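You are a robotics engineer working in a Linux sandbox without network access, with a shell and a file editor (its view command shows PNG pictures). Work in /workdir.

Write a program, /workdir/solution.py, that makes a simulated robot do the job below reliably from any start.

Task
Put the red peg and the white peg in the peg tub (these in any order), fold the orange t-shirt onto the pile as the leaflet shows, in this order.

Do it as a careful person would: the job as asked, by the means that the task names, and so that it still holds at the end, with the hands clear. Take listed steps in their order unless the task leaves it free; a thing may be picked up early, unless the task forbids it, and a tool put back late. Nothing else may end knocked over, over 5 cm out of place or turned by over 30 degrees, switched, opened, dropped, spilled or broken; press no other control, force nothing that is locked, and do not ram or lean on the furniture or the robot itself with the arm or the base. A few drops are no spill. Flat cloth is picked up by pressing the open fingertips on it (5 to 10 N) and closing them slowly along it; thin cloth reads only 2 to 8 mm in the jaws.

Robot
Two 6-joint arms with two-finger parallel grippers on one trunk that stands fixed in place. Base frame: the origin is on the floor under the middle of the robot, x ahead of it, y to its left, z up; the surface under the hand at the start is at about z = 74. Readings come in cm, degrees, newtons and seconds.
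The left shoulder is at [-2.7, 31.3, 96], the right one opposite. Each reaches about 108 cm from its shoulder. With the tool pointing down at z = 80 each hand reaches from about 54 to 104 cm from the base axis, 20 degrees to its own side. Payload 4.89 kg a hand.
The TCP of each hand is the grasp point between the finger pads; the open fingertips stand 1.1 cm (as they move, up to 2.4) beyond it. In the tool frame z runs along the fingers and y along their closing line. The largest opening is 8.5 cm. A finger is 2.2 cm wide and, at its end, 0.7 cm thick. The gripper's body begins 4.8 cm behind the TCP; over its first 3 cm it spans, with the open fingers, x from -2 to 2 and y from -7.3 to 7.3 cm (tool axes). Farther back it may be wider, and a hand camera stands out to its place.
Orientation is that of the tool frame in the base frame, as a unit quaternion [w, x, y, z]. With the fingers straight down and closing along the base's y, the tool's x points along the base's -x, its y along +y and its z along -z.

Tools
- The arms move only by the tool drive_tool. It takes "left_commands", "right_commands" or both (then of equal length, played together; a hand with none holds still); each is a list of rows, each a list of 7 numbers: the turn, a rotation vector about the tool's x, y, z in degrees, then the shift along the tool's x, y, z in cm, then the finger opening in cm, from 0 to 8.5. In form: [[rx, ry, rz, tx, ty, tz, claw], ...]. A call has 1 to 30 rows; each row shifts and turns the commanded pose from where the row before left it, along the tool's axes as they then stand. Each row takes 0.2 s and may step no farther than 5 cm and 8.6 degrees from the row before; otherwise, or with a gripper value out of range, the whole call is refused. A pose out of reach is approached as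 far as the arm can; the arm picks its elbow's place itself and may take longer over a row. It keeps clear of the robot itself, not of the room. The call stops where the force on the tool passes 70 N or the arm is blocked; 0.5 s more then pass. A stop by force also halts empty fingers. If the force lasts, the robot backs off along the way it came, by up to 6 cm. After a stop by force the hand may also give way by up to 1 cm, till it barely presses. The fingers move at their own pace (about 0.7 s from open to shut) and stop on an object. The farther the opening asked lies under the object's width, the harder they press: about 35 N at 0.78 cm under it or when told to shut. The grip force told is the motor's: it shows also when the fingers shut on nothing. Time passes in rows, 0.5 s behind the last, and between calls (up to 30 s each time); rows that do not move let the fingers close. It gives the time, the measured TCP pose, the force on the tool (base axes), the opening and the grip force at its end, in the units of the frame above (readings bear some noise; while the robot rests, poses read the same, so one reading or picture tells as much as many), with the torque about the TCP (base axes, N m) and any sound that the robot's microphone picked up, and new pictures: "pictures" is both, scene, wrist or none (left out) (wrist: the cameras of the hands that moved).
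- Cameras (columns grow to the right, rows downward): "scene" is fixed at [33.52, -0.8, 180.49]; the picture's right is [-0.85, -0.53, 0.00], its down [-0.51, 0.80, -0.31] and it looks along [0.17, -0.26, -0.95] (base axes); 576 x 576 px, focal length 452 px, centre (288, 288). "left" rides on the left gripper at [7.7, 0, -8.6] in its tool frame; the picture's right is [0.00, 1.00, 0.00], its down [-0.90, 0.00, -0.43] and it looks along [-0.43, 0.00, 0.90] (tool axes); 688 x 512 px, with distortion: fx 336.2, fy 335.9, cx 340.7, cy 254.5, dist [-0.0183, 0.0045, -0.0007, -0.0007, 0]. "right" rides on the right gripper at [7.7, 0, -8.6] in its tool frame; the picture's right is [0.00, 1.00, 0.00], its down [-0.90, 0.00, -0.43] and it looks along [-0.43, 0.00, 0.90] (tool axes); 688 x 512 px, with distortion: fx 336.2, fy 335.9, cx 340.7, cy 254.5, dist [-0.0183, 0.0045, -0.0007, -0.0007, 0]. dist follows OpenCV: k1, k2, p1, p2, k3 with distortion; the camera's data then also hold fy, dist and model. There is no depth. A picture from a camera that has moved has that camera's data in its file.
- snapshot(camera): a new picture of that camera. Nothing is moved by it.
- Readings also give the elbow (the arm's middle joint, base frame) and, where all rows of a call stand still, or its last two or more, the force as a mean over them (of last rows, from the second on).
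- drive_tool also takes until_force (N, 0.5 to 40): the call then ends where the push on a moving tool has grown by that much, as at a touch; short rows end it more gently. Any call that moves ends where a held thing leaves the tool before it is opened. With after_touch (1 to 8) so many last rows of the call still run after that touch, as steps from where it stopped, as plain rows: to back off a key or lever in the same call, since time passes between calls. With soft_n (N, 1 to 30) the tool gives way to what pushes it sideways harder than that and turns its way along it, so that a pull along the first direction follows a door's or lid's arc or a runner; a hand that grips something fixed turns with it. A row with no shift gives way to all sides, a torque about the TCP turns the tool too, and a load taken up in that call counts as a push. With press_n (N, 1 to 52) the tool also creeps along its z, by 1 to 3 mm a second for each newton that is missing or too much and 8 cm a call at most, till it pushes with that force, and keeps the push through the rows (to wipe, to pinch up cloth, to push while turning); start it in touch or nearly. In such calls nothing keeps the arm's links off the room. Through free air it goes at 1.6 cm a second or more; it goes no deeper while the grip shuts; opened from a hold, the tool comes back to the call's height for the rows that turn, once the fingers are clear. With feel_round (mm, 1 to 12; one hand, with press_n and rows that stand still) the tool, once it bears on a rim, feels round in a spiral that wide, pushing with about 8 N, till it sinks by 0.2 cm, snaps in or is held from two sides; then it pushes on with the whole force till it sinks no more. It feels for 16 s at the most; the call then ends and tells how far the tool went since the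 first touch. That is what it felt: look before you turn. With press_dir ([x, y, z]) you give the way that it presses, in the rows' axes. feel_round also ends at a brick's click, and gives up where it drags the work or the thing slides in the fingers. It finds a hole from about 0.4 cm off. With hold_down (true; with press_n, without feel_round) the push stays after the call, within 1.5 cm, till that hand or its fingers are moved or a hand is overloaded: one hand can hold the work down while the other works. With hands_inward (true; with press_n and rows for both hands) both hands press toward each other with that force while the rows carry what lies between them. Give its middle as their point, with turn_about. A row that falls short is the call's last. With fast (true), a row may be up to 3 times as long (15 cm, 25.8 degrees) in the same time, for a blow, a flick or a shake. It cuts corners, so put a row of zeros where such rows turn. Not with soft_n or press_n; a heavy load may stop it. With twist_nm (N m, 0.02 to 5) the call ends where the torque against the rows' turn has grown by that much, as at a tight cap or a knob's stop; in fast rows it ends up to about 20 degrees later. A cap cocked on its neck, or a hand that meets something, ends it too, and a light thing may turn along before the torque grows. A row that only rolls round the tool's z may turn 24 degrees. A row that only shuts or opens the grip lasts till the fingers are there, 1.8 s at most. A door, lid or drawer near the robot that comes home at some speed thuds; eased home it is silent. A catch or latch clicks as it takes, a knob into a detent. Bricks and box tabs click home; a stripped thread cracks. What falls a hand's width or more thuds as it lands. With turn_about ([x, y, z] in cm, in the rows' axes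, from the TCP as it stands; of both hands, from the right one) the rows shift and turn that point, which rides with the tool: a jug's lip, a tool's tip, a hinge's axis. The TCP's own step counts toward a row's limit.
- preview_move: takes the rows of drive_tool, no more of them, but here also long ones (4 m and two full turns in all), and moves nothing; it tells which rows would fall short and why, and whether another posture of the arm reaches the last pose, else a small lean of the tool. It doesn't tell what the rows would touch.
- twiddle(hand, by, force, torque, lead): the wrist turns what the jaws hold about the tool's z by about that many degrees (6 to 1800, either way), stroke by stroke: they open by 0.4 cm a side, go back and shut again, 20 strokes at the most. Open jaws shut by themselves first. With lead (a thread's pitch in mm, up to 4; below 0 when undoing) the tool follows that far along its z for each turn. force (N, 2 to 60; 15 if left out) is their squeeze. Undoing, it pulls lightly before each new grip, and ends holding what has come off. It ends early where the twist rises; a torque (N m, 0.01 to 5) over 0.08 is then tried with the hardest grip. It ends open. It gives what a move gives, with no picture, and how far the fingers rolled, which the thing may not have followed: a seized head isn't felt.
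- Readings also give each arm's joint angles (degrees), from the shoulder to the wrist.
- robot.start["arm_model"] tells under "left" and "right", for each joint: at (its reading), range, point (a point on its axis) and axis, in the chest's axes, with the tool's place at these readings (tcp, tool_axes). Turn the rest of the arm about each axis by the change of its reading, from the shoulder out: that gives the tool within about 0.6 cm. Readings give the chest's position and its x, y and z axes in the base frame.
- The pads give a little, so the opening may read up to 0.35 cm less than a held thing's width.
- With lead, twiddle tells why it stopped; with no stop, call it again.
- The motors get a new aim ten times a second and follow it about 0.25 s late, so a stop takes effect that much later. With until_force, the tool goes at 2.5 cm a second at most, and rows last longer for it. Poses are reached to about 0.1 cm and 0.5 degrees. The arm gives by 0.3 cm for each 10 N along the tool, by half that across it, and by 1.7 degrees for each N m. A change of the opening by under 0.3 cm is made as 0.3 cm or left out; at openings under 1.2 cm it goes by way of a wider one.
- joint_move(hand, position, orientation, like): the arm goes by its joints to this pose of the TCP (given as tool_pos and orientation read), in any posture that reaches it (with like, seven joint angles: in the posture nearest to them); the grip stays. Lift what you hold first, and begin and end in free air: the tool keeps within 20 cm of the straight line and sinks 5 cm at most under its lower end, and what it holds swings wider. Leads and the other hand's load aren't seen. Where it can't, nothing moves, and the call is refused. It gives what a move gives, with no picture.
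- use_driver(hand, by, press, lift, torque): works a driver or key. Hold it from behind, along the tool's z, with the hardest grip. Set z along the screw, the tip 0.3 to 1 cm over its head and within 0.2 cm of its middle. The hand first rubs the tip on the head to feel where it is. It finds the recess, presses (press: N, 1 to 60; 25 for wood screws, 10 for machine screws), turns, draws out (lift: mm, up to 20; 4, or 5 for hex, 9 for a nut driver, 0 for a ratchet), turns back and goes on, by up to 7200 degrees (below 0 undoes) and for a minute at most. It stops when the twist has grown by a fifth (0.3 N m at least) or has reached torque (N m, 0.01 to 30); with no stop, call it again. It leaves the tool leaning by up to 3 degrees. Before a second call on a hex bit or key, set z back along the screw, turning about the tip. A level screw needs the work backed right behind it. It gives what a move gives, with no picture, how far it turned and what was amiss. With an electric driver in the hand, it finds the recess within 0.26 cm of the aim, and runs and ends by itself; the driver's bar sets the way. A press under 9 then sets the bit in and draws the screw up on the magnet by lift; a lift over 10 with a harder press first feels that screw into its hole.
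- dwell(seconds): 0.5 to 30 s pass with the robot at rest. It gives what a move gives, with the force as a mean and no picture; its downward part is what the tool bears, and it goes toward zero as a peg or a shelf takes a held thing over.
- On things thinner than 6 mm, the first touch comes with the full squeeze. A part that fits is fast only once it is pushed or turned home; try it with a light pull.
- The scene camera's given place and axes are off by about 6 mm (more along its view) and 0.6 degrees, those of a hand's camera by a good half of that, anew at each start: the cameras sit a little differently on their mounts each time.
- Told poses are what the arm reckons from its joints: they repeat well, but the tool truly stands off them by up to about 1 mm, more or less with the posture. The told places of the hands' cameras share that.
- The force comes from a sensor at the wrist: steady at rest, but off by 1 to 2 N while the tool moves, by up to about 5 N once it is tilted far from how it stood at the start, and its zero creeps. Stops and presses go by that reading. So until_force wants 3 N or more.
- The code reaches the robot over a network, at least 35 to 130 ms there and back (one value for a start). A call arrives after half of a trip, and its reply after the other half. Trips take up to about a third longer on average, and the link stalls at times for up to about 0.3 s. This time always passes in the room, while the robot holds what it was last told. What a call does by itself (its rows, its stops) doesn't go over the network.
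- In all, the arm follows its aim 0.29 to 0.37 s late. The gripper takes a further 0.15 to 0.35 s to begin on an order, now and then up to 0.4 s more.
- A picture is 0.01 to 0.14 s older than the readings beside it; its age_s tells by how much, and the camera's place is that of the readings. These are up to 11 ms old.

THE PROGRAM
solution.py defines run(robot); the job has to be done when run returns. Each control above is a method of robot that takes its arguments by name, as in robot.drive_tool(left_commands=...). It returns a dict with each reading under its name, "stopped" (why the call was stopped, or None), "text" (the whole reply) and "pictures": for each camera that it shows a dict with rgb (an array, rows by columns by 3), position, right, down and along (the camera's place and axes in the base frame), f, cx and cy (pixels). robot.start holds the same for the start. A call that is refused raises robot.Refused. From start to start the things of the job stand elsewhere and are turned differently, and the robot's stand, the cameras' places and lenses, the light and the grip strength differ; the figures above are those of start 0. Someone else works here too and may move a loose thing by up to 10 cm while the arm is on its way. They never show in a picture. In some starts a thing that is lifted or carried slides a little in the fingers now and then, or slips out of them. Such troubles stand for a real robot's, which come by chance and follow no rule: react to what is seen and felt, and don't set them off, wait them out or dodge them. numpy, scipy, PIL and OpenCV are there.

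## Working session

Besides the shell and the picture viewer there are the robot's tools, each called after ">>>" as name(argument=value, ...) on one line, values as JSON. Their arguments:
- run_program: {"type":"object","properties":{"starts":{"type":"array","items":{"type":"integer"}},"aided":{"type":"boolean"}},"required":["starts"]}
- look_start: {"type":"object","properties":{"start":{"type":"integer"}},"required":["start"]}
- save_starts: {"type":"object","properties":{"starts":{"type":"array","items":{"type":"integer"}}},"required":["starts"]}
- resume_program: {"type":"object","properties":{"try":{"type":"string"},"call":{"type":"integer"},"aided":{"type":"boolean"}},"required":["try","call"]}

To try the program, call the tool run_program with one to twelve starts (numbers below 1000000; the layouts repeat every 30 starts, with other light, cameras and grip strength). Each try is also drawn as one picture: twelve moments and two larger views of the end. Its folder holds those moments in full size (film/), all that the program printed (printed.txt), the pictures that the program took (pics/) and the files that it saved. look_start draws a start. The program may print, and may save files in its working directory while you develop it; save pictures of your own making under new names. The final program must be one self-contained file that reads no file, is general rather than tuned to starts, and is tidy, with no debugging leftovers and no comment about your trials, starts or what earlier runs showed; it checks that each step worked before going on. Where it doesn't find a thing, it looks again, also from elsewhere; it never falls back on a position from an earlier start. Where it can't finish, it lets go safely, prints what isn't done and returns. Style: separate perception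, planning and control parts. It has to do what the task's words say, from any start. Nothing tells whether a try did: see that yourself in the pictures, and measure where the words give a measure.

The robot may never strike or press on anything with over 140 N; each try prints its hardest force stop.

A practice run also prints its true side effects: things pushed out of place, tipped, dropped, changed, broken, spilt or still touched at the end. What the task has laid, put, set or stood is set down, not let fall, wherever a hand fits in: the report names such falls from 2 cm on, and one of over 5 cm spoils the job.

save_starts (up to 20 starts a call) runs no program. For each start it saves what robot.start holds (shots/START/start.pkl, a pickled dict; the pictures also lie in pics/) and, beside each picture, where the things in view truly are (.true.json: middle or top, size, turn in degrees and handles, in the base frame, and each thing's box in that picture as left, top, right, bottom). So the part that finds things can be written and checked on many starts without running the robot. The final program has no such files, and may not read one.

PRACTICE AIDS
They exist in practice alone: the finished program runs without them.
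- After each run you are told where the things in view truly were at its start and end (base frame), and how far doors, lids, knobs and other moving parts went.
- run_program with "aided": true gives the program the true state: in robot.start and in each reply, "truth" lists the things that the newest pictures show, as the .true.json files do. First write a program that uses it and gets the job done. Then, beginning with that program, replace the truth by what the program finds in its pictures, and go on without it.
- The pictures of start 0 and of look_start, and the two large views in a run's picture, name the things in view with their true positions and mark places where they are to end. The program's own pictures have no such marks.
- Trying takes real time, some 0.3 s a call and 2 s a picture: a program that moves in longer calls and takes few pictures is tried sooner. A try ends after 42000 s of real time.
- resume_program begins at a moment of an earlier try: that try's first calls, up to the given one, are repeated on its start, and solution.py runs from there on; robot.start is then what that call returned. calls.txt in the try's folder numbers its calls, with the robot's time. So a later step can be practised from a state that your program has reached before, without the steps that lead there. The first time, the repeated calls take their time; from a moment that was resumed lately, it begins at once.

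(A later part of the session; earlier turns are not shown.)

View /tmp/l.png

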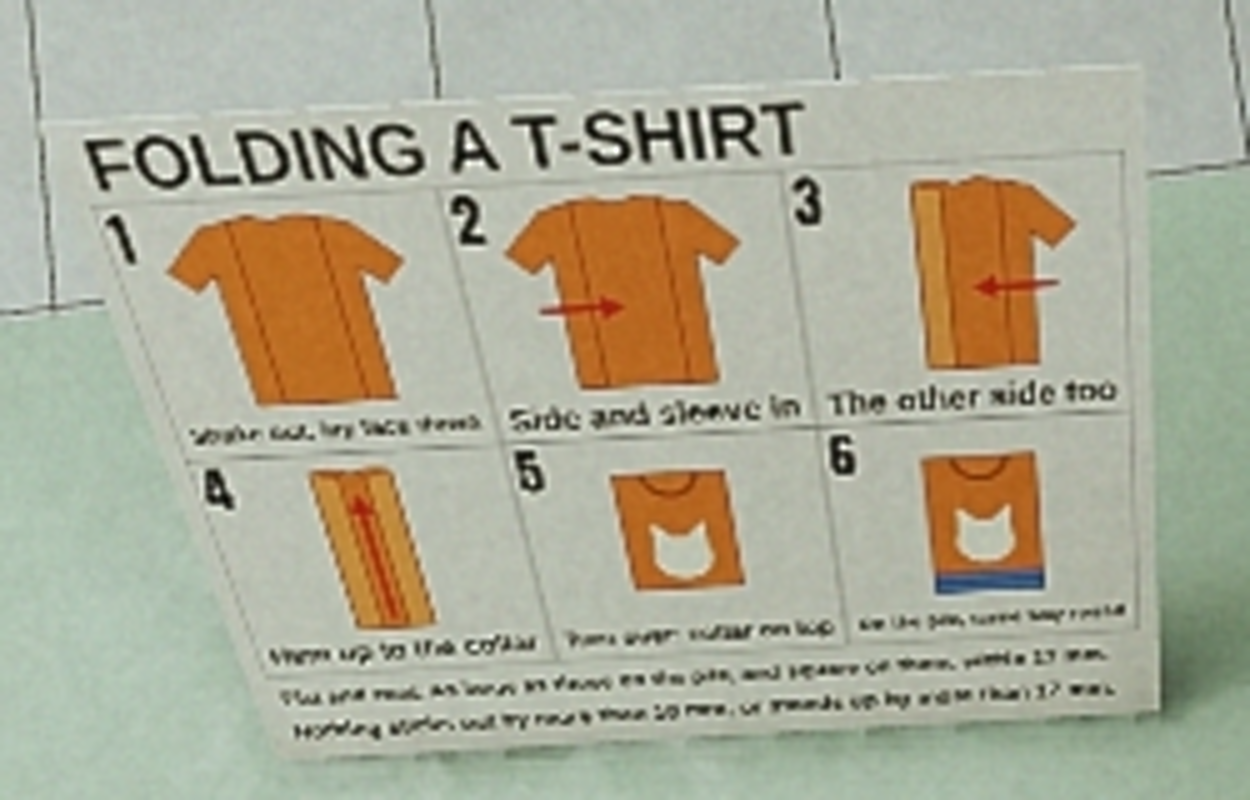

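>>> save_starts(starts=[20,21,22,23,24,25,26,27,28,29,30,31,32,33,34,35,36,37,38,39])

```text
shots/20: start.pkl, pics/000_scene.true.json, pics/000_right.true.json, pics/000_left.true.json
shots/21: start.pkl, pics/000_scene.true.json, pics/000_right.true.json, pics/000_left.true.json
shots/22: start.pkl, pics/000_scene.true.json, pics/000_right.true.json, pics/000_left.true.json
shots/23: start.pkl, pics/000_scene.true.json, pics/000_right.true.json, pics/000_left.true.json
shots/24: start.pkl, pics/000_scene.true.json, pics/000_right.true.json, pics/000_left.true.json
shots/25: start.pkl, pics/000_scene.true.json, pics/000_right.true.json, pics/000_left.true.json
shots/26: start.pkl, pics/000_scene.true.json, pics/000_right.true.json, pics/000_left.true.json
shots/27: start.pkl, pics/000_scene.true.json, pics/000_right.true.json, pics/000_left.true.json
shots/28: start.pkl, pics/000_scene.true.json, pics/000_right.true.json, pics/000_left.true.json
shots/29: start.pkl, pics/000_scene.true.json, pics/000_right.true.json, pics/000_left.true.json
shots/30: start.pkl, pics/000_scene.true.json, pics/000_right.true.json, pics/000_left.true.json
shots/31: start.pkl, pics/000_scene.true.json, pics/000_right.true.json, pics/000_left.true.json
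shots/32: start.pkl, pics/000_scene.true.json, pics/000_right.true.json, pics/000_left.true.json
shots/33: start.pkl, pics/000_scene.true.json, pics/000_right.true.json, pics/000_left.true.json
shots/34: start.pkl, pics/000_scene.true.json, pics/000_right.true.json, pics/000_left.true.json
shots/35: start.pkl, pics/000_scene.true.json, pics/000_right.true.json, pics/000_left.true.json
shots/36: start.pkl, pics/000_scene.true.json, pics/000_right.true.json, pics/000_left.true.json
shots/37: start.pkl, pics/000_scene.true.json, pics/000_right.true.json, pics/000_left.true.json
shots/38: start.pkl, pics/000_scene.true.json, pics/000_right.true.json, pics/000_left.true.json
shots/39: start.pkl, pics/000_scene.true.json, pics/000_right.true.json, pics/000_left.true.json
```

```bash
mkdir -p /workdir/dev; cd /workdir; cat > dev/ortho.py <<'E'
import cv2,numpy as np,json,pickle
def project(p,P):
    d=P-np.array(p['position'])
    x=d@np.array(p['right']);y=d@np.array(p['down']);z=d@np.array(p['along'])
    x=x/z;y=y/z
    if 'dist' in p:
        k1,k2,p1,p2,k3=p['dist'];r=x*x+y*y;g=1+k1*r+k2*r*r+k3*r**3
        x,y=x*g+2*p1*x*y+p2*(r+2*x*x),y*g+p1*(r+2*y*y)+2*p2*x*y
    return np.stack([x*p['f']+p['cx'],y*p.get('fy',p['f'])+p['cy']],-1)
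def ortho(p,x0,x1,y0,y1,res,z=74):
    xs=np.arange(x1,x0,-res);ys=np.arange(y1,y0,-res)
    X,Y=np.meshgrid(xs,ys,indexing='ij')
    uv=project(p,np.stack([X,Y,np.full_like(X,z)],-1)).astype(np.float32)
    return cv2.remap(p['rgb'],uv[...,0],uv[...,1],cv2.INTER_LINEAR)
E
python3 -c "
import sys;sys.path.insert(0,'dev')
from ortho import *
ims=[]
for i in range(30):
    s=pickle.load(open(f'shots/{i}/start.pkl','rb'))
    o=ortho(s['pictures']['scene'],0,150,-90,90,0.6)[...,::-1].copy()
    for sy in (42,-42):
        cv2.circle(o,(int((90-sy)/.6),int((150-6)/.6)),int(85/.6),(0,0,255),1)
    cv2.putText(o,str(i),(5,20),0,0.7,(0,255,255),2)
    ims.append(o)
cv2.imwrite('/tmp/o.png',np.vstack([np.hstack(ims[r*5:r*5+5]) for r in range(6)]))
for i in range(20,40):
    t=json.load(open(f'shots/{i}/pics/000_scene.true.json'))['things']
    for o in t:
        if o['name'].startswith('orange'):
            c=np.array(o['own_corners'])-o['centre']
            print(i,o['centre'],np.linalg.norm(c,axis=1).round(1),o['top_z'])
"
```

```text
20 [39.2, -33.9, 77.2] [ 8.6  3.2 11.4  9.9] 85.1
21 [70.2, 14.7, 77.2] [ 8.5  3.2 11.4 10. ] 85.1
22 [45.6, -2.9, 77.2] [ 8.5  3.2 11.4  9.9] 85.1
23 [84.9, 28.8, 77.2] [ 8.5  3.2 11.5  9.9] 85.1
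24 [41.6, 5.8, 77.2] [ 8.5  3.2 11.5 10. ] 85.1
25 [100.9, 19.7, 77.2] [ 8.6  3.2 11.5  9.9] 85.1
26 [72.9, 11.1, 77.2] [ 8.6  3.2 11.4 10. ] 85.1
27 [68.5, 11.1, 77.2] [ 8.5  3.2 11.5  9.9] 85.1
28 [49.0, 12.8, 77.2] [ 8.6  3.2 11.5 10. ] 85.1
29 [86.0, 20.7, 77.2] [ 8.6  3.2 11.4 10. ] 85.1
30 [37.2, -8.6, 77.2] [ 8.5  3.2 11.4 10. ] 85.1
31 [88.8, 22.1, 77.2] [ 8.5  3.2 11.5  9.9] 85.1
32 [87.7, 21.4, 77.2] [ 8.5  3.2 11.4  9.9] 85.1
33 [93.6, 15.5, 77.2] [ 8.4  3.2 11.5  9.9] 85.1
34 [44.2, 0.8, 77.2] [ 8.5  3.2 11.4 10. ] 85.1
35 [68.0, 11.7, 77.2] [ 8.6  3.2 11.4 10. ] 85.1
36 [41.5, 5.4, 77.2] [ 8.5  3.2 11.4  9.9] 85.1
37 [85.0, 11.5, 77.2] [ 8.6  3.2 11.5 10. ] 85.1
38 [62.6, 14.4, 77.2] [ 8.6  3.2 11.5  9.9] 85.1
39 [89.7, 19.2, 77.2] [ 8.6  3.2 11.4 10. ] 85.1
```

View /tmp/o.png

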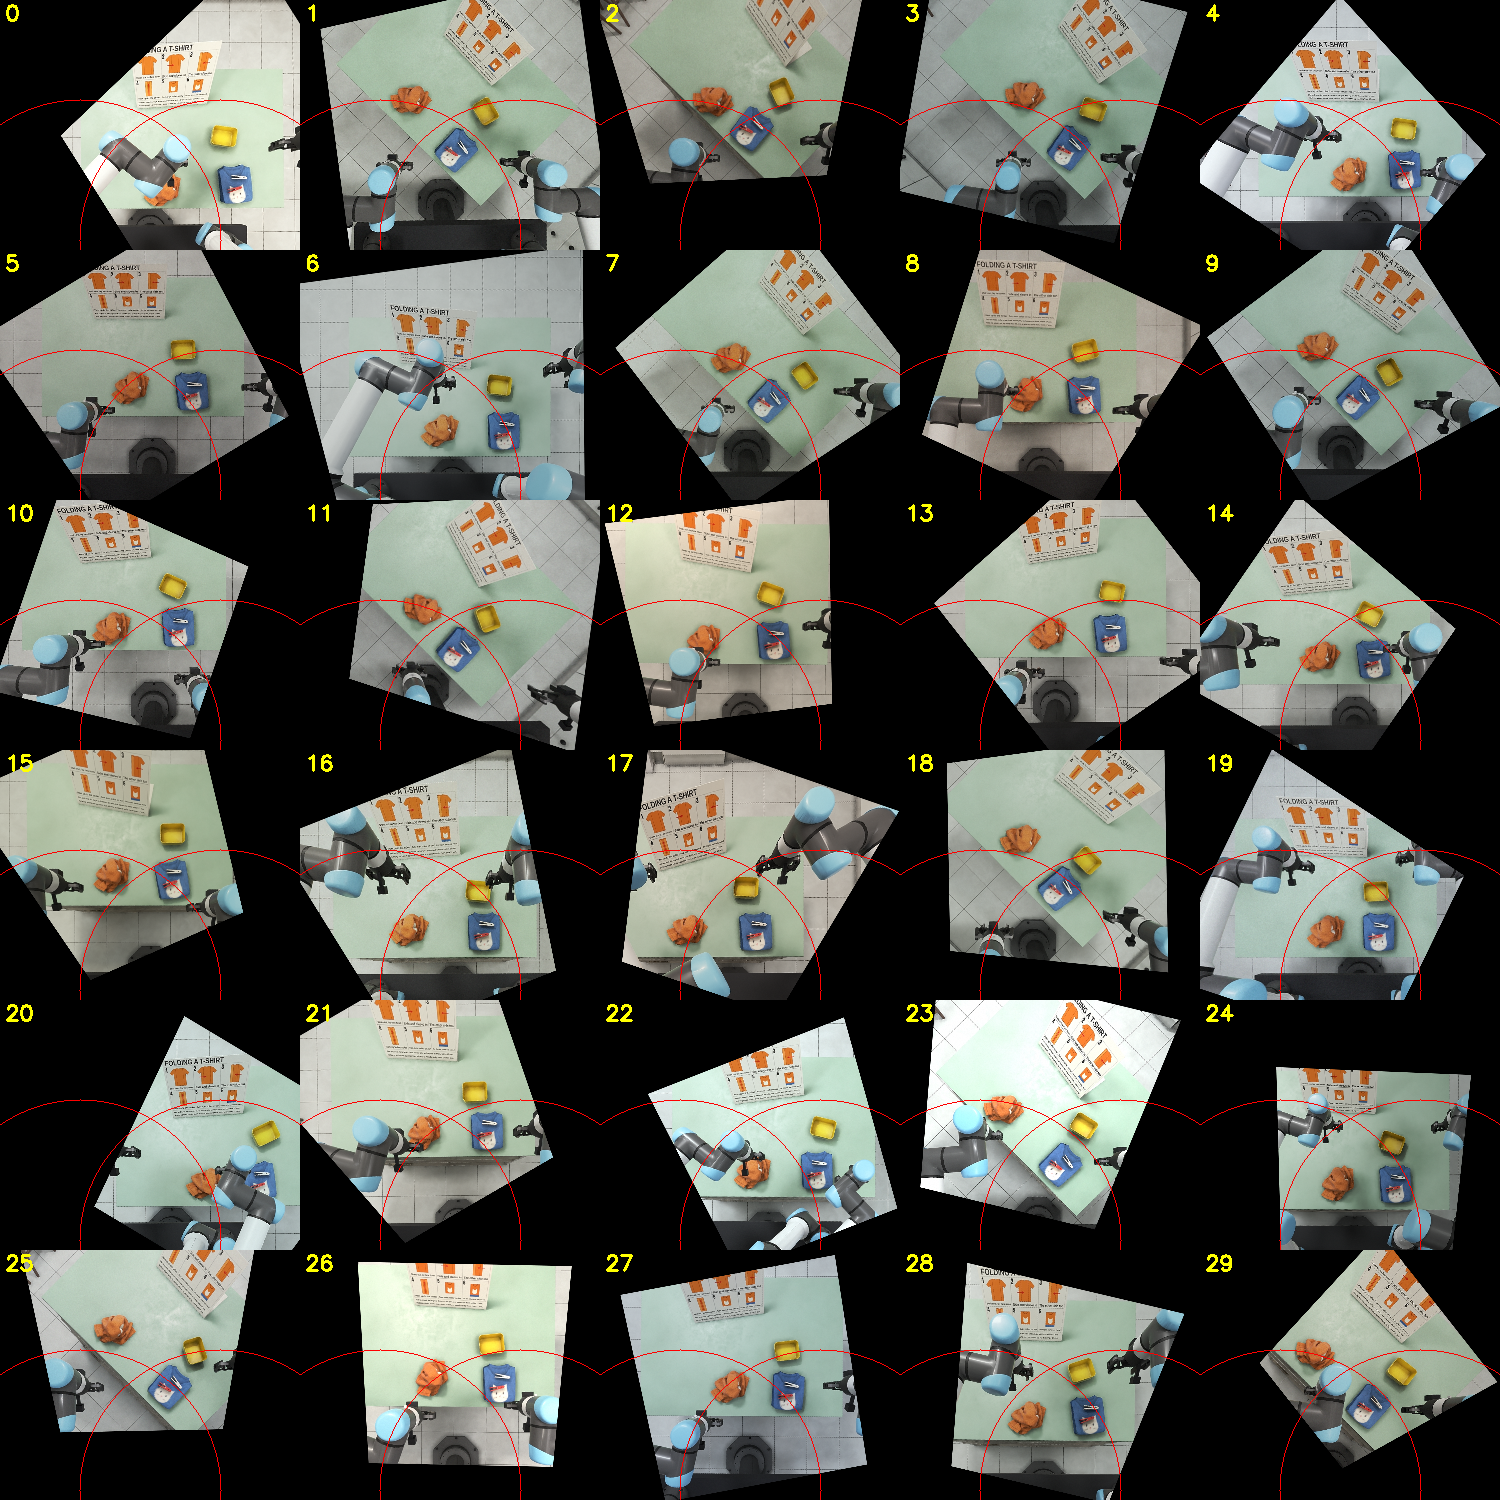

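```bash
cd /workdir; cat > dev/base.py <<'E'
import time, pickle
import numpy as np, cv2
from scipy.spatial.transform import Rotation as Rot
HANDS=('left','right')
def unit(v):
    v=np.asarray(v,float); return v/np.linalg.norm(v)
def frame(z,y):
    z=unit(z); y=np.asarray(y,float); y=unit(y-z*(y@z)); return np.stack([np.cross(y,z),y,z],1)
def down(yaw=0,tilt=0):
    "yaw: heading of the tool's -x; tilt: fingers lean that way"
    a,t=np.radians([yaw,tilt]); h=np.array([np.cos(a),np.sin(a),0])
    return frame(h*np.sin(t)+np.array([0,0,-np.cos(t)]),[-h[1],h[0],0])
def q2R(q): return Rot.from_quat([q[1],q[2],q[3],q[0]]).as_matrix()
class Bot:
    def __init__(s,robot):
        s.r=robot; s.last=robot.start; s.claw={h:min(8.5,robot.start[h+'_width']) for h in HANDS}; s.t0=time.time()
    def pose(s,h): return np.array(s.last[h+'_tool_pos'],float),q2R(s.last[h+'_orientation'])
    def rows(s,h,poses):
        p,R=s.pose(h); out=[]
        for q,Q,c in poses:
            out.append([*map(float,Rot.from_matrix(R.T@Q).as_rotvec(degrees=True)),*map(float,R.T@(q-p)),float(c)]); p,R=q,Q
        return out
    def go(s,step=4.,turn=8.,hold=0,label='',**kw):
        "left=[(p,R,claw),...] waypoints, equal count"
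        ways={h:kw.pop(h) for h in HANDS if h in kw}
        ways={h:(w if isinstance(w,list) else [w]) for h,w in ways.items()}
        cur={h:(*s.pose(h),s.claw[h]) for h in ways}; dense={h:[] for h in ways}
        for k in range(len(next(iter(ways.values())))):
            n=1;nxt={}
            for h in ways:
                w=tuple(ways[h][k])+(None,)*3
                nxt[h]=tuple(cur[h][i] if w[i] is None else (np.array(w[i],float) if i<2 else w[i]) for i in range(3))
                n=max(n,int(np.ceil(np.linalg.norm(nxt[h][0]-cur[h][0])/step-1e-6)),int(np.ceil(np.degrees(Rot.from_matrix(cur[h][1].T@nxt[h][1]).magnitude())/turn-1e-6)))
            for h in ways:
                rv=Rot.from_matrix(cur[h][1].T@nxt[h][1]).as_rotvec()
                for i in range(1,n+1):
                    f=i/n; dense[h].append((cur[h][0]+(nxt[h][0]-cur[h][0])*f,cur[h][1]@Rot.from_rotvec(rv*f).as_matrix(),cur[h][2]+(nxt[h][2]-cur[h][2])*f))
            cur=nxt
        for h in ways: dense[h]+=[dense[h][-1]]*hold
        rows={h:s.rows(h,dense[h]) for h in ways}; N=len(next(iter(rows.values())))
        pics=kw.pop('pictures',None)
        for i in range(0,N,30):
            k=dict(kw)
            if pics and i+30>=N: k['pictures']=pics
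            s.last=s.r.drive_tool(**{h+'_commands':rows[h][i:i+30] for h in ways},**k)
            for h in ways: s.claw[h]=rows[h][i:i+30][-1][6]
            if s.last['stopped']: break
        print(f"[{label}] t={s.last['time']:.1f} real={time.time()-s.t0:.0f} stop={s.last['stopped']}",*[f"{h[0]}:{s.last[h+'_tool_pos']} err={np.linalg.norm(s.pose(h)[0]-cur[h][0]):.2f} w={s.last[h+'_width']} F={s.last[h+'_wrist_force']}" for h in ways])
        return s.last
    def snap(s,cam,name=None):
        r=s.r.snapshot(camera=cam); p=r['pictures'][cam]
        if name: pickle.dump(dict(p,truth=r.get('truth'),poses={h:s.pose(h) for h in HANDS}),open(name+'.pkl','wb'))
        for o in r.get('truth') or []:
            if o['name'].startswith('orange'): print('   truth',{k:v for k,v in o.items() if k not in('name','box')})
        return p
E
cat > dev/e1.py <<'E'
def run(robot):
    b=Bot(robot)
    print(robot.preview_move(left_commands=[[0,0,0,-60,0,0,8.5]])['text'])
    print(robot.preview_move(left_commands=[[0,0,0,0,0,25,8.5]]+[[0,0,0,4,0,0,8.5]]*10)['text'])
    r=b.go(left=([52,1,100],down(0,-20)),right=([45,-55,110],down(0)),pictures='both',label='look'); print(r['text'])
    b.go(left=([44.2,0.8,90],down(0)),label='over')
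    r=b.go(left=([44.2,0.8,73],down(0)),step=1,until_force=5,label='touch',pictures='wrist'); print(r['text'])
    r=b.go(left=(None,None,0),hold=5,label='shut',pictures='wrist'); print(r['text'])
    b.go(left=([55,15,130],down(0)),label='lift',pictures='scene')
    b.go(right=([50,-25,105],down(80,70)),label='side',pictures='wrist')
    b.snap('right')
    for k in range(3):
        b.go(left=(None,down(-45*(k+1))),label='turn')
        b.snap('right')
    b.snap('scene')
E
cat dev/base.py dev/e1.py > solution.py
```

```text
(no output)
```

>>> run_program(starts=[4], aided=true)

```text
start 4: the program ran to its end; ended at 26 s after 16 calls; force stops 0; side effects: small tee is still touched; picture: runs/003_start4/film.png
truly, at the start (base frame, cm): red peg middle [43.8, -30.1, 79.0], turned -75.0 degrees; peg tub top [70.0, -30.9, 74.4], turned -98.0 degrees; white peg middle [50.4, -32.7, 79.0], turned -95.0 degrees; orange t-shirt middle [44.2, 0.8, 77.2], its own corners (two of the hem, then the upper outer ends) [[52.1, 1.3, 74.1], [44.9, 0.4, 74.1], [39.2, 10.6, 74.1], [49.8, -6.9, 74.1]], the middle of its top edge [35.8, 3.0, 74.5], 20% lying open; folded blue t-shirt middle [46.9, -31.9, 77.1], turned -86.0 degrees; folded blue t-shirt middle [48.1, -31.2, 75.0], turned -89.0 degrees; peg tub middle [70.0, -30.9, 76.5], turned -98.0 degrees
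truly, at the end (base frame, cm): red peg middle [43.8, -30.1, 79.0], turned -75.0 degrees; peg tub top [70.0, -30.9, 74.4], turned -98.0 degrees; white peg middle [50.4, -32.7, 79.0], turned -95.0 degrees; orange t-shirt middle [55.6, 14.6, 125.0], its own corners (two of the hem, then the upper outer ends) [[53.6, 8.5, 117.1], [54.8, 13.7, 126.3], [62.2, 14.7, 119.0], [53.2, 14.6, 109.8]], the middle of its top edge [61.9, 21.2, 122.5], 12% lying open; folded blue t-shirt middle [46.9, -31.9, 77.1], turned -86.0 degrees; folded blue t-shirt middle [48.1, -31.2, 75.0], turned -89.0 degrees; peg tub middle [70.0, -30.9, 76.5], turned -98.0 degrees
9.8, 132.91]
right_tool_pos: [44.97, -54.98, 109.99]
right_orientation: [0.001, 0.001, 1.0, 0.0]
right_wrist_force: [-0.2, 0.2, -0.2]
right_mean force: [-0.14, 0.07, -0.19]
right_wrist_torque: [-0.03, -0.05, -0.01]
right_width: 8.51
right_grip_force: 0.0
right_joint angles: [-37.5, -13.9, 0.0, 108.4, 94.5, 90.0, -37.4]
right_elbow: [-1.69, -35.2, 137.22]
left joints allow a turn about the tool's z of: [200.0, -140.0]
chest position: [-0.05, 0.01, 95.98]
chest axes: [[1.0, 0.0, 0.0003], [0.0, 1.0, 0.0], [-0.0003, 0.0, 1.0]]
[lift] t=17.0 real=391 stop=None l:[55.23, 14.6, 129.23] err=0.90 w=1.82 F=[0.4, -0.5, -0.6]
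[side] t=20.3 real=525 stop=None r:[49.99, -25.01, 105.04] err=0.04 w=8.51 F=[0.7, -0.6, -0.5]
   truth {'centre': [55.2, 14.8, 125.3], 'corners': [[65.0, 17.0, 123.2], [46.5, 19.2, 127.0], [45.1, 14.1, 123.6], [64.8, 12.2, 115.9]], 'top_z': 133.0, 'own_corners': [[60.8, 17.4, 117.8], [56.4, 14.9, 126.3], [50.7, 19.5, 119.4], [57.0, 12.0, 110.5]], 'lies_open': 0.12, 'neck': [46.0, 15.7, 123.4]}
[turn] t=22.3 real=598 stop=None l:[55.24, 14.58, 129.24] err=0.03 w=1.79 F=[0.4, 0.0, -0.6]
   truth {'centre': [55.3, 14.8, 125.2], 'corners': [[64.1, 9.8, 123.0], [51.8, 24.0, 126.8], [47.4, 20.9, 123.2], [60.8, 6.6, 115.7]], 'top_z': 133.1, 'own_corners': [[61.2, 12.8, 117.6], [56.2, 14.0, 126.3], [55.4, 21.2, 119.2], [55.0, 12.0, 110.2]], 'lies_open': 0.12, 'neck': [49.2, 21.5, 123.0]}
[turn] t=24.2 real=652 stop=None l:[55.25, 14.59, 129.21] err=0.03 w=1.76 F=[-0.3, 0.5, 0.0]
   truth {'centre': [55.5, 14.7, 125.0], 'corners': [[58.3, 5.0, 122.9], [59.1, 24.0, 126.6], [53.8, 24.6, 122.9], [53.7, 5.1, 115.4]], 'top_z': 133.1, 'own_corners': [[58.4, 9.0, 117.4], [55.6, 13.6, 126.3], [60.1, 19.3, 119.1], [53.4, 13.0, 110.0]], 'lies_open': 0.12, 'neck': [55.5, 23.8, 122.7]}
[turn] t=26.2 real=707 stop=None l:[55.26, 14.59, 129.22] err=0.01 w=1.76 F=[0.3, 0.1, -0.8]
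   truth {'centre': [55.6, 14.6, 125.0], 'corners': [[64.5, 14.8, 121.9], [62.2, 22.8, 122.7], [47.5, 9.2, 115.2], [50.5, 5.8, 122.6]], 'top_z': 133.1, 'own_corners': [[53.5, 8.4, 117.1], [54.8, 13.7, 126.3], [62.2, 14.6, 119.1], [53.1, 14.7, 109.8]], 'lies_open': 0.12, 'neck': [61.9, 21.2, 122.5]}
   truth {'centre': [55.6, 14.6, 125.0], 'corners': [[64.7, 18.9, 126.4], [61.2, 22.9, 122.7], [47.4, 9.3, 115.2], [50.6, 5.8, 122.6]], 'top_z': 133.1, 'own_corners': [[53.6, 8.5, 117.1], [54.8, 13.7, 126.3], [62.2, 14.7, 119.0], [53.2, 14.6, 109.8]], 'lies_open': 0.12, 'neck': [61.9, 21.2, 122.4]}
```

```bash
cd /workdir; ls runs/003_start4 runs/003_start4/*/; cat runs/003_start4/calls.txt; grep -v -e '^right' -e '^chest' runs/003_start4/printed.txt | cut -c1-400 | head -70; which gcc g++ cc clang tcc rustc go as ld; python3 -V; ls $(python3 -c "import numpy,os;print(os.path.dirname(os.path.dirname(numpy.__file__)))"); lscpu | grep -e 'Model name' -e Flags | cut -c1-900
```

```text
runs/003_start4:
calls.txt
film
film.png
pics
printed.txt
solution.py

runs/003_start4/film/:
00_0s.png
01_2s.png
02_2s.png
03_10s.png
04_10s.png
05_17s.png
06_17s.png
07_22s.png
08_22s.png
09_26s.png
10_26s.png
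11_26s.png

runs/003_start4/pics/:
000_left.json
000_left.png
000_right.json
000_right.png
000_scene.json
000_scene.png
003_left.json
003_left.png
003_right.json
003_right.png
003_scene.json
003_scene.png
005_left.json
005_left.png
007_left.json
007_left.png
008_scene.json
008_scene.png
009_right.json
009_right.png
010_right.json
010_right.png
013_right.json
013_right.png
015_right.json
015_right.png
017_right.json
017_right.png
018_scene.json
018_scene.png
1 0.1 s preview_move
2 0.1 s preview_move
3 1.6 s drive_tool
4 3.1 s drive_tool
5 9.6 s drive_tool
6 13.5 s drive_tool
7 17.0 s drive_tool
8 20.3 s drive_tool
9 20.4 s snapshot
10 22.3 s drive_tool
11 22.3 s snapshot
12 24.2 s drive_tool
13 24.3 s snapshot
14 26.2 s drive_tool
15 26.3 s snapshot
16 26.3 s snapshot
left hand would fall short: row 1 (row 1: joint 3 at its end (1 is at the shoulder); short by 34.5 cm and 0.0 degrees; no clear posture reaches the last pose from here)
every row is in reach
[look] t=1.6 real=7 stop=None l:[52.01, 1.02, 100.03] err=0.04 w=8.51 F=[0.5, 0.8, 0.4] r:[45.0, -55.0, 110.04] err=0.04 w=8.51 F=[0.1, 0.5, 0.0]
time: 1.6
left_tool_pos: [52.01, 1.02, 100.03]
left_orientation: [-0.171, 0.001, 0.985, 0.002]
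left_wrist_force: [0.5, 0.8, 0.4]
left_wrist_torque: [-0.12, 0.08, 0.01]
left_width: 8.51
left_grip_force: 0.0
left_joint angles: [25.8, 26.3, 0.0, 75.8, 84.1, 81.8, 24.4]
left_elbow: [22.6, 33.2, 134.11]
left joints allow a turn about the tool's z of: [200.0, -150.0]
[over] t=3.1 real=10 stop=None l:[44.15, 0.76, 90.04] err=0.08 w=8.51 F=[-0.2, 0.5, 0.8]
[touch] t=9.6 real=85 stop=stopped in row 16 (left hand): the force on the tool changed by as much as was asked; the commanded pose now lies on the row's line, as far along as the tool got l:[44.22, 0.64, 76.45] err=3.45 w=8.51 F=[0.5, 0.1, 2.9]
time: 9.6
left_tool_pos: [44.22, 0.64, 76.45]
left_orientation: [-0.002, 0.0, 1.0, -0.003]
left_wrist_force: [0.5, 0.1, 2.9]
left_wrist_torque: [-0.1, 0.09, 0.01]
left_width: 8.51
left_grip_force: 0.0
left_joint angles: [33.3, 30.8, 0.0, 113.5, 144.3, 89.6, 33.3]
left_elbow: [23.82, 29.48, 132.51]
left joints allow a turn about the tool's z of: [200.0, -140.0]
stopped in row 16 (left hand): the force on the tool changed by as much as was asked; the commanded pose now lies on the row's line, as far along as the tool got
[shut] t=13.5 real=289 stop=None l:[44.33, 0.6, 77.28] err=0.84 w=2.37 F=[0.9, -1.0, 21.4]
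time: 13.5
left_tool_pos: [44.33, 0.6, 77.28]
left_orientation: [0.003, 0.0, 1.0, -0.006]
left_wrist_force: [0.9, -1.0, 21.4]
left_mean force: [0.25, -0.91, 15.41]
left_wrist_torque: [-0.17, 0.03, 0.0]
left_width: 2.37
left_grip_force: 18.7
left_joint angles: [33.3, 29.9, 0.0, 113.5, 144.0, 89.6, 33.3]
left_elbow: [23.31, 29.8, 132.91]
left joints allow a turn about the tool's z of: [200.0, -140.0]
[lift] t=17.0 real=391 stop=None l:[55.23, 14.6, 129.23] err=0.90 w=1.82 F=[0.4, -0.5, -0.6]
[side] t=20.3 real=525 stop=None r:[49.99, -25.01, 105.04] err=0.04 w=8.51 F=[0.7, -0.6, -0.5]
   truth {'centre': [55.2, 14.8, 125.3], 'corners': [[65.0, 17.0, 123.2], [46.5, 19.2, 127.0], [45.1, 14.1, 123.6], [64.8, 12.2, 115.9]], 'top_z': 133.0, 'own_corners': [[60.8, 17.4, 117.8], [56.4, 14.9, 126.3], [50.7, 19.5, 119.4], [57.0, 12.0, 110.5]], 'lies_open': 0.12, 'neck': [46.0, 15.7, 123.4]}
[turn] t=22.3 real=598 stop=None l:[55.24, 14.58, 129.24] err=0.03 w=1.79 F=[0.4, 0.0, -0.6]
   truth {'centre': [55.3, 14.8, 125.2], 'corners': [[64.1, 9.8, 123.0], [51.8, 24.0, 126.8], [47.4, 20.9, 123.2], [60.8, 6.6, 115.7]], 'top_z': 133.1, 'own_corners': [[61.2, 12.8, 117.6], [56.2, 14.0, 126.3], [55.4, 21.2, 119.2], [55.0, 12.0, 110.2]], 'lies_open': 0.12, 'neck': [49.2, 21.5, 123.0]}
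[turn] t=24.2 real=652 stop=None l:[55.25, 14.59, 129.21] err=0.03 w=1.76 F=[-0.3, 0.5, 0.0]
   truth {'centre': [55.5, 14.7, 125.0], 'corners': [[58.3, 5.0, 122.9], [59.1, 24.0, 126.6], [53.8, 24.6, 122.9], [53.7, 5.1, 115.4]], 'top_z': 133.1, 'own_corners': [[58.4, 9.0, 117.4], [55.6, 13.6, 126.3], [60.1, 19.3, 119.1], [53.4, 13.0, 110.0]], 'lies_open': 0.12, 'neck': [55.5, 23.8, 122.7]}
[turn] t=26.2 real=707 stop=None l:[55.26, 14.59, 129.22] err=0.01 w=1.76 F=[0.3, 0.1, -0.8]
   truth {'centre': [55.6, 14.6, 125.0], 'corners': [[64.5, 14.8, 121.9], [62.2, 22.8, 122.7], [47.5, 9.2, 115.2], [50.5, 5.8, 122.6]], 'top_z': 133.1, 'own_corners': [[53.5, 8.4, 117.1], [54.8, 13.7, 126.3], [62.2, 14.6, 119.1], [53.1, 14.7, 109.8]], 'lies_open': 0.12, 'neck': [61.9, 21.2, 122.5]}
   truth {'centre': [55.6, 14.6, 125.0], 'corners': [[64.7, 18.9, 126.4], [61.2, 22.9, 122.7], [47.4, 9.3, 115.2], [50.6, 5.8, 122.6]], 'top_z': 133.1, 'own_corners': [[53.6, 8.5, 117.1], [54.8, 13.7, 126.3], [62.2, 14.7, 119.0], [53.2, 14.6, 109.8]], 'lies_open': 0.12, 'neck': [61.9, 21.2, 122.4]}
Python 3.13.15
OpenGL
PIL
__pycache__
absl
absl_py-2.2.2.dist-info
etils
etils-1.12.0.dist-info
fsspec
fsspec-2024.12.0.dist-info
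glfw
glfw-2.10.0.dist-info
importlib_resources
importlib_resources-6.4.4.dist-info
mujoco
mujoco-3.10.0.dist-info
mujoco.libs
numpy
numpy-2.3.5.dist-info
numpy.libs
pillow-12.3.0.dist-info
pillow.libs
pyopengl-3.1.10.dist-info
scipy
scipy-1.16.1.dist-info
scipy.libs
typing_extensions-4.15.0.dist-info
typing_extensions.py
zipp
zipp-3.21.0.dist-infowhich: no gcc in (/usr/local/sbin:/usr/local/bin:/usr/sbin:/usr/bin:/sbin:/bin)
which: no g++ in (/usr/local/sbin:/usr/local/bin:/usr/sbin:/usr/bin:/sbin:/bin)
which: no cc in (/usr/local/sbin:/usr/local/bin:/usr/sbin:/usr/bin:/sbin:/bin)
which: no clang in (/usr/local/sbin:/usr/local/bin:/usr/sbin:/usr/bin:/sbin:/bin)
which: no tcc in (/usr/local/sbin:/usr/local/bin:/usr/sbin:/usr/bin:/sbin:/bin)
which: no rustc in (/usr/local/sbin:/usr/local/bin:/usr/sbin:/usr/bin:/sbin:/bin)
which: no go in (/usr/local/sbin:/usr/local/bin:/usr/sbin:/usr/bin:/sbin:/bin)
which: no as in (/usr/local/sbin:/usr/local/bin:/usr/sbin:/usr/bin:/sbin:/bin)
which: no ld in (/usr/local/sbin:/usr/local/bin:/usr/sbin:/usr/bin:/sbin:/bin)
bash: lscpu: command not found
```

View /workdir/runs/003_start4/film.png

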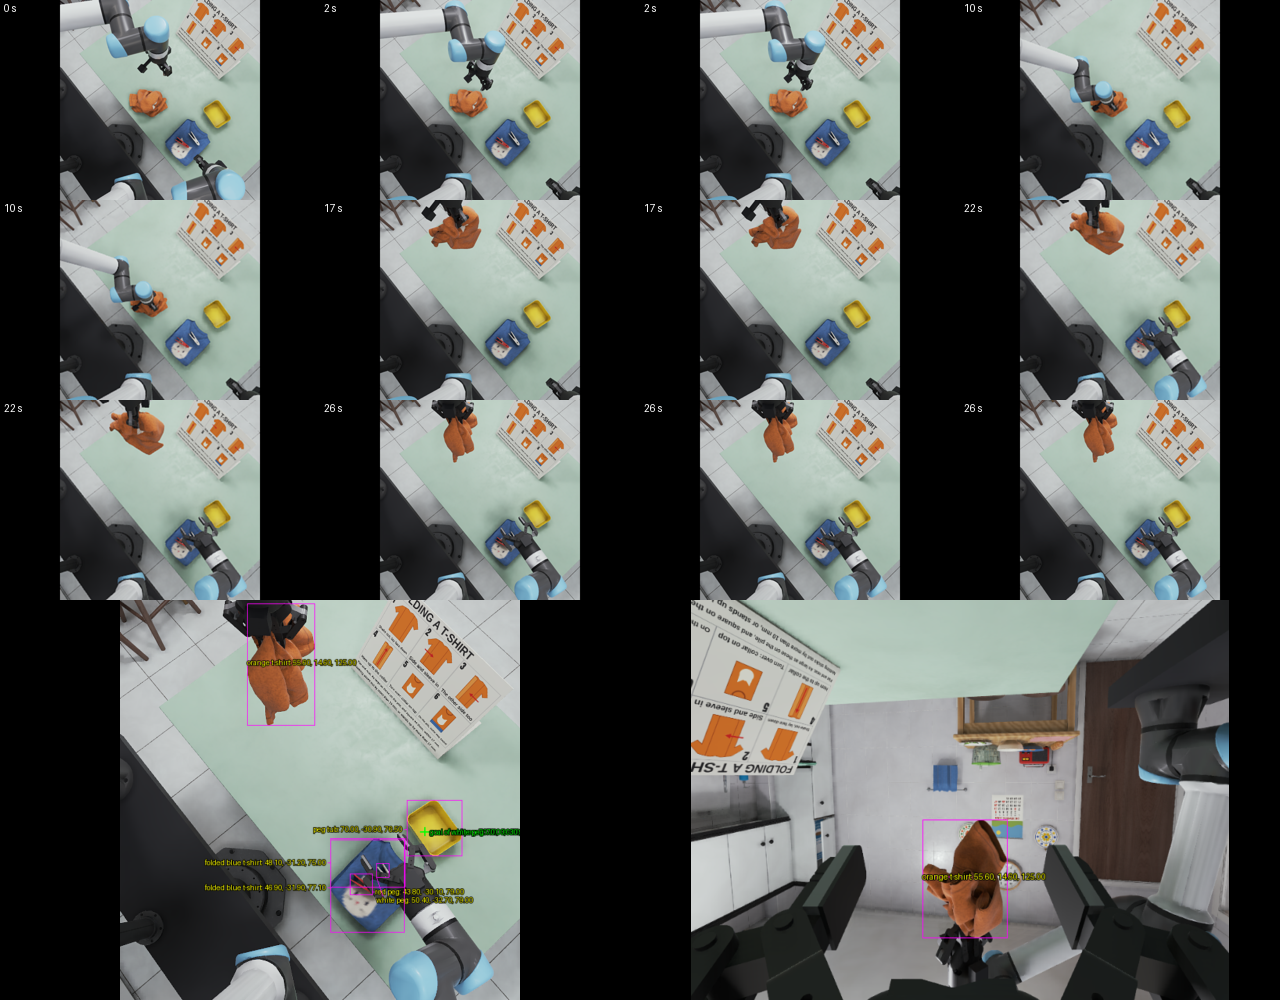

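View /tmp/a.png

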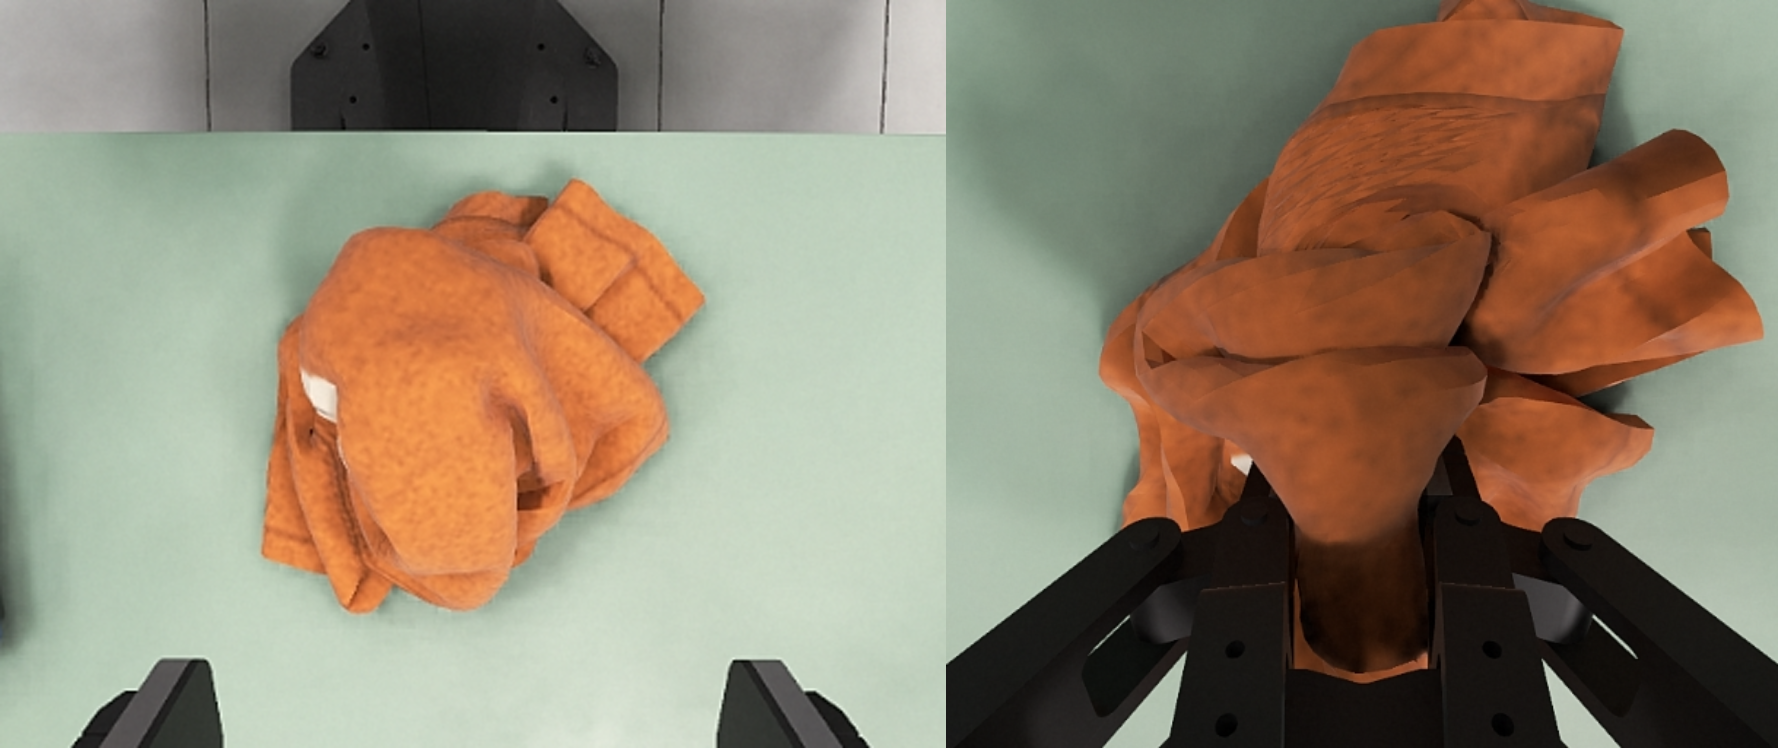

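```bash
cd /workdir; cat > dev/e2.py <<'E'
def shirt(r):
    return [o for o in r['truth'] if o['name'].startswith('orange')][0]
def run(robot):
    b=Bot(robot); T=shirt(robot.start)
    var=int(np.argmin([np.linalg.norm(np.array(T['centre'][:2])-c) for c in ([44.2,.8],[41.5,5.4],[49,12.8],[45.6,-2.9])]))
    A,B=[np.array(T['own_corners'][i][:2]) for i in (2,3)]
    A0,B0=np.array([39.2,10.6]),np.array([49.8,-6.9])
    ang=np.arctan2(*(A-B)[::-1])-np.arctan2(*(A0-B0)[::-1]); M=np.array([[np.cos(ang),-np.sin(ang)],[np.sin(ang),np.cos(ang)]]); ang=np.degrees(ang)
    f=lambda p:A+M@(np.array(p)-A0)
    GA,GB=f([38.3,7.3]),f([47.8,-6.6]); print('var',var,ang,GA,GB)
    RA,RB=down(-48+ang),down(85+ang)
    if var in (0,3):
        b.go(left=([*(GA+[0,5]),100],RA,4),right=([*(GB-[0,8]),100],RB,4),step=5,label='over')
        b.go(left=[([*GA,84],),([*GA,77.2],)],right=[([*(GB-[0,2]),84],),([*GB,77.2],)],label='down',pictures='wrist')
        r=b.go(left=[(None,None,4)]*2+[(None,None,w) for w in (3,2,1,0)],right=[(None,None,4)]*2+[(None,None,w) for w in (3,2,1,0)],hold=2,press_n=7,label='pinch',pictures='wrist'); print(r['text'][-400:])
        x=52; y=(GA[1]+GB[1])/2+6
        b.go(left=[([*(GA+[0,2]),90],),([x,y+19,122],down(-90))],right=[([*(GB-[0,2]),90],),([x,y-19,122],down(90))],step=5,label='lift',pictures='both'); b.snap('scene')
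        b.go(left=([x,y+30,122],),right=([x,y-30,122],),step=.5,until_force=3,label='spread',pictures='both'); b.snap('scene')
        yl,yr=b.pose('left')[0][1]-.7,b.pose('right')[0][1]+.7
        W=lambda pts:dict(left=[([px,yl,pz],) for px,pz in pts],right=[([px,yr,pz],) for px,pz in pts])
        if var==0:
            b.go(**W([(x,130),(x,120),(x,130),(x,120),(x,125)]),step=14,fast=True,label='shake',pictures='both'); b.snap('scene')
            b.go(**W([(74,120),(72,108),(42,80),(38,78)]),step=4,label='lay',pictures='both')
        else:
            b.go(**W([(40,122)]),step=5,label='back')
            b.go(**W([(54,124),(68,122),(68,108),(62,95),(54,84),(46,80),(40,78)]),step=14.9,fast=True,label='fling',pictures='both')
        b.snap('scene')
        b.go(left=[(None,None,3),(None,None,3),([40,yl+5,95],),([40,yl+25,110],)],right=[(None,None,3),(None,None,3),([40,yr-5,95],),([40,yr-25,110],)],step=5,label='release'); b.snap('scene','flat')
    else:
        G=GA if var==1 else f([45,-1])
        b.go(left=([*G,100],RA,4),right=([50,-35,105],down(90,70),8.5),step=5,label='over')
        if var==1:
            b.go(left=([*G,77.2],),label='down',pictures='wrist')
            b.go(left=[(None,None,4)]*2+[(None,None,w) for w in (3,2,1,0)],hold=2,press_n=7,label='pinch',pictures='wrist')
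        else:
            b.go(left=[([*G,83],),(None,None,0)],label='shallow',pictures='wrist')
        b.go(left=([55,10,138],),step=5,label='lift',pictures='scene'); b.snap('right','hang1')
        b.go(left=[([55,10,z],) for z in (128,138,128,138)],step=14,fast=True,label='shake'); b.snap('right','hang2')
        b.go(left=[([55,-5,125],),([55,0,105],),([55,30,82],),([55,45,79],),(None,None,3),([55,55,100],)],step=5,label='drag'); b.snap('scene','flat')
E
cat dev/base.py dev/e2.py > solution.py
```

```text
(no output)
```

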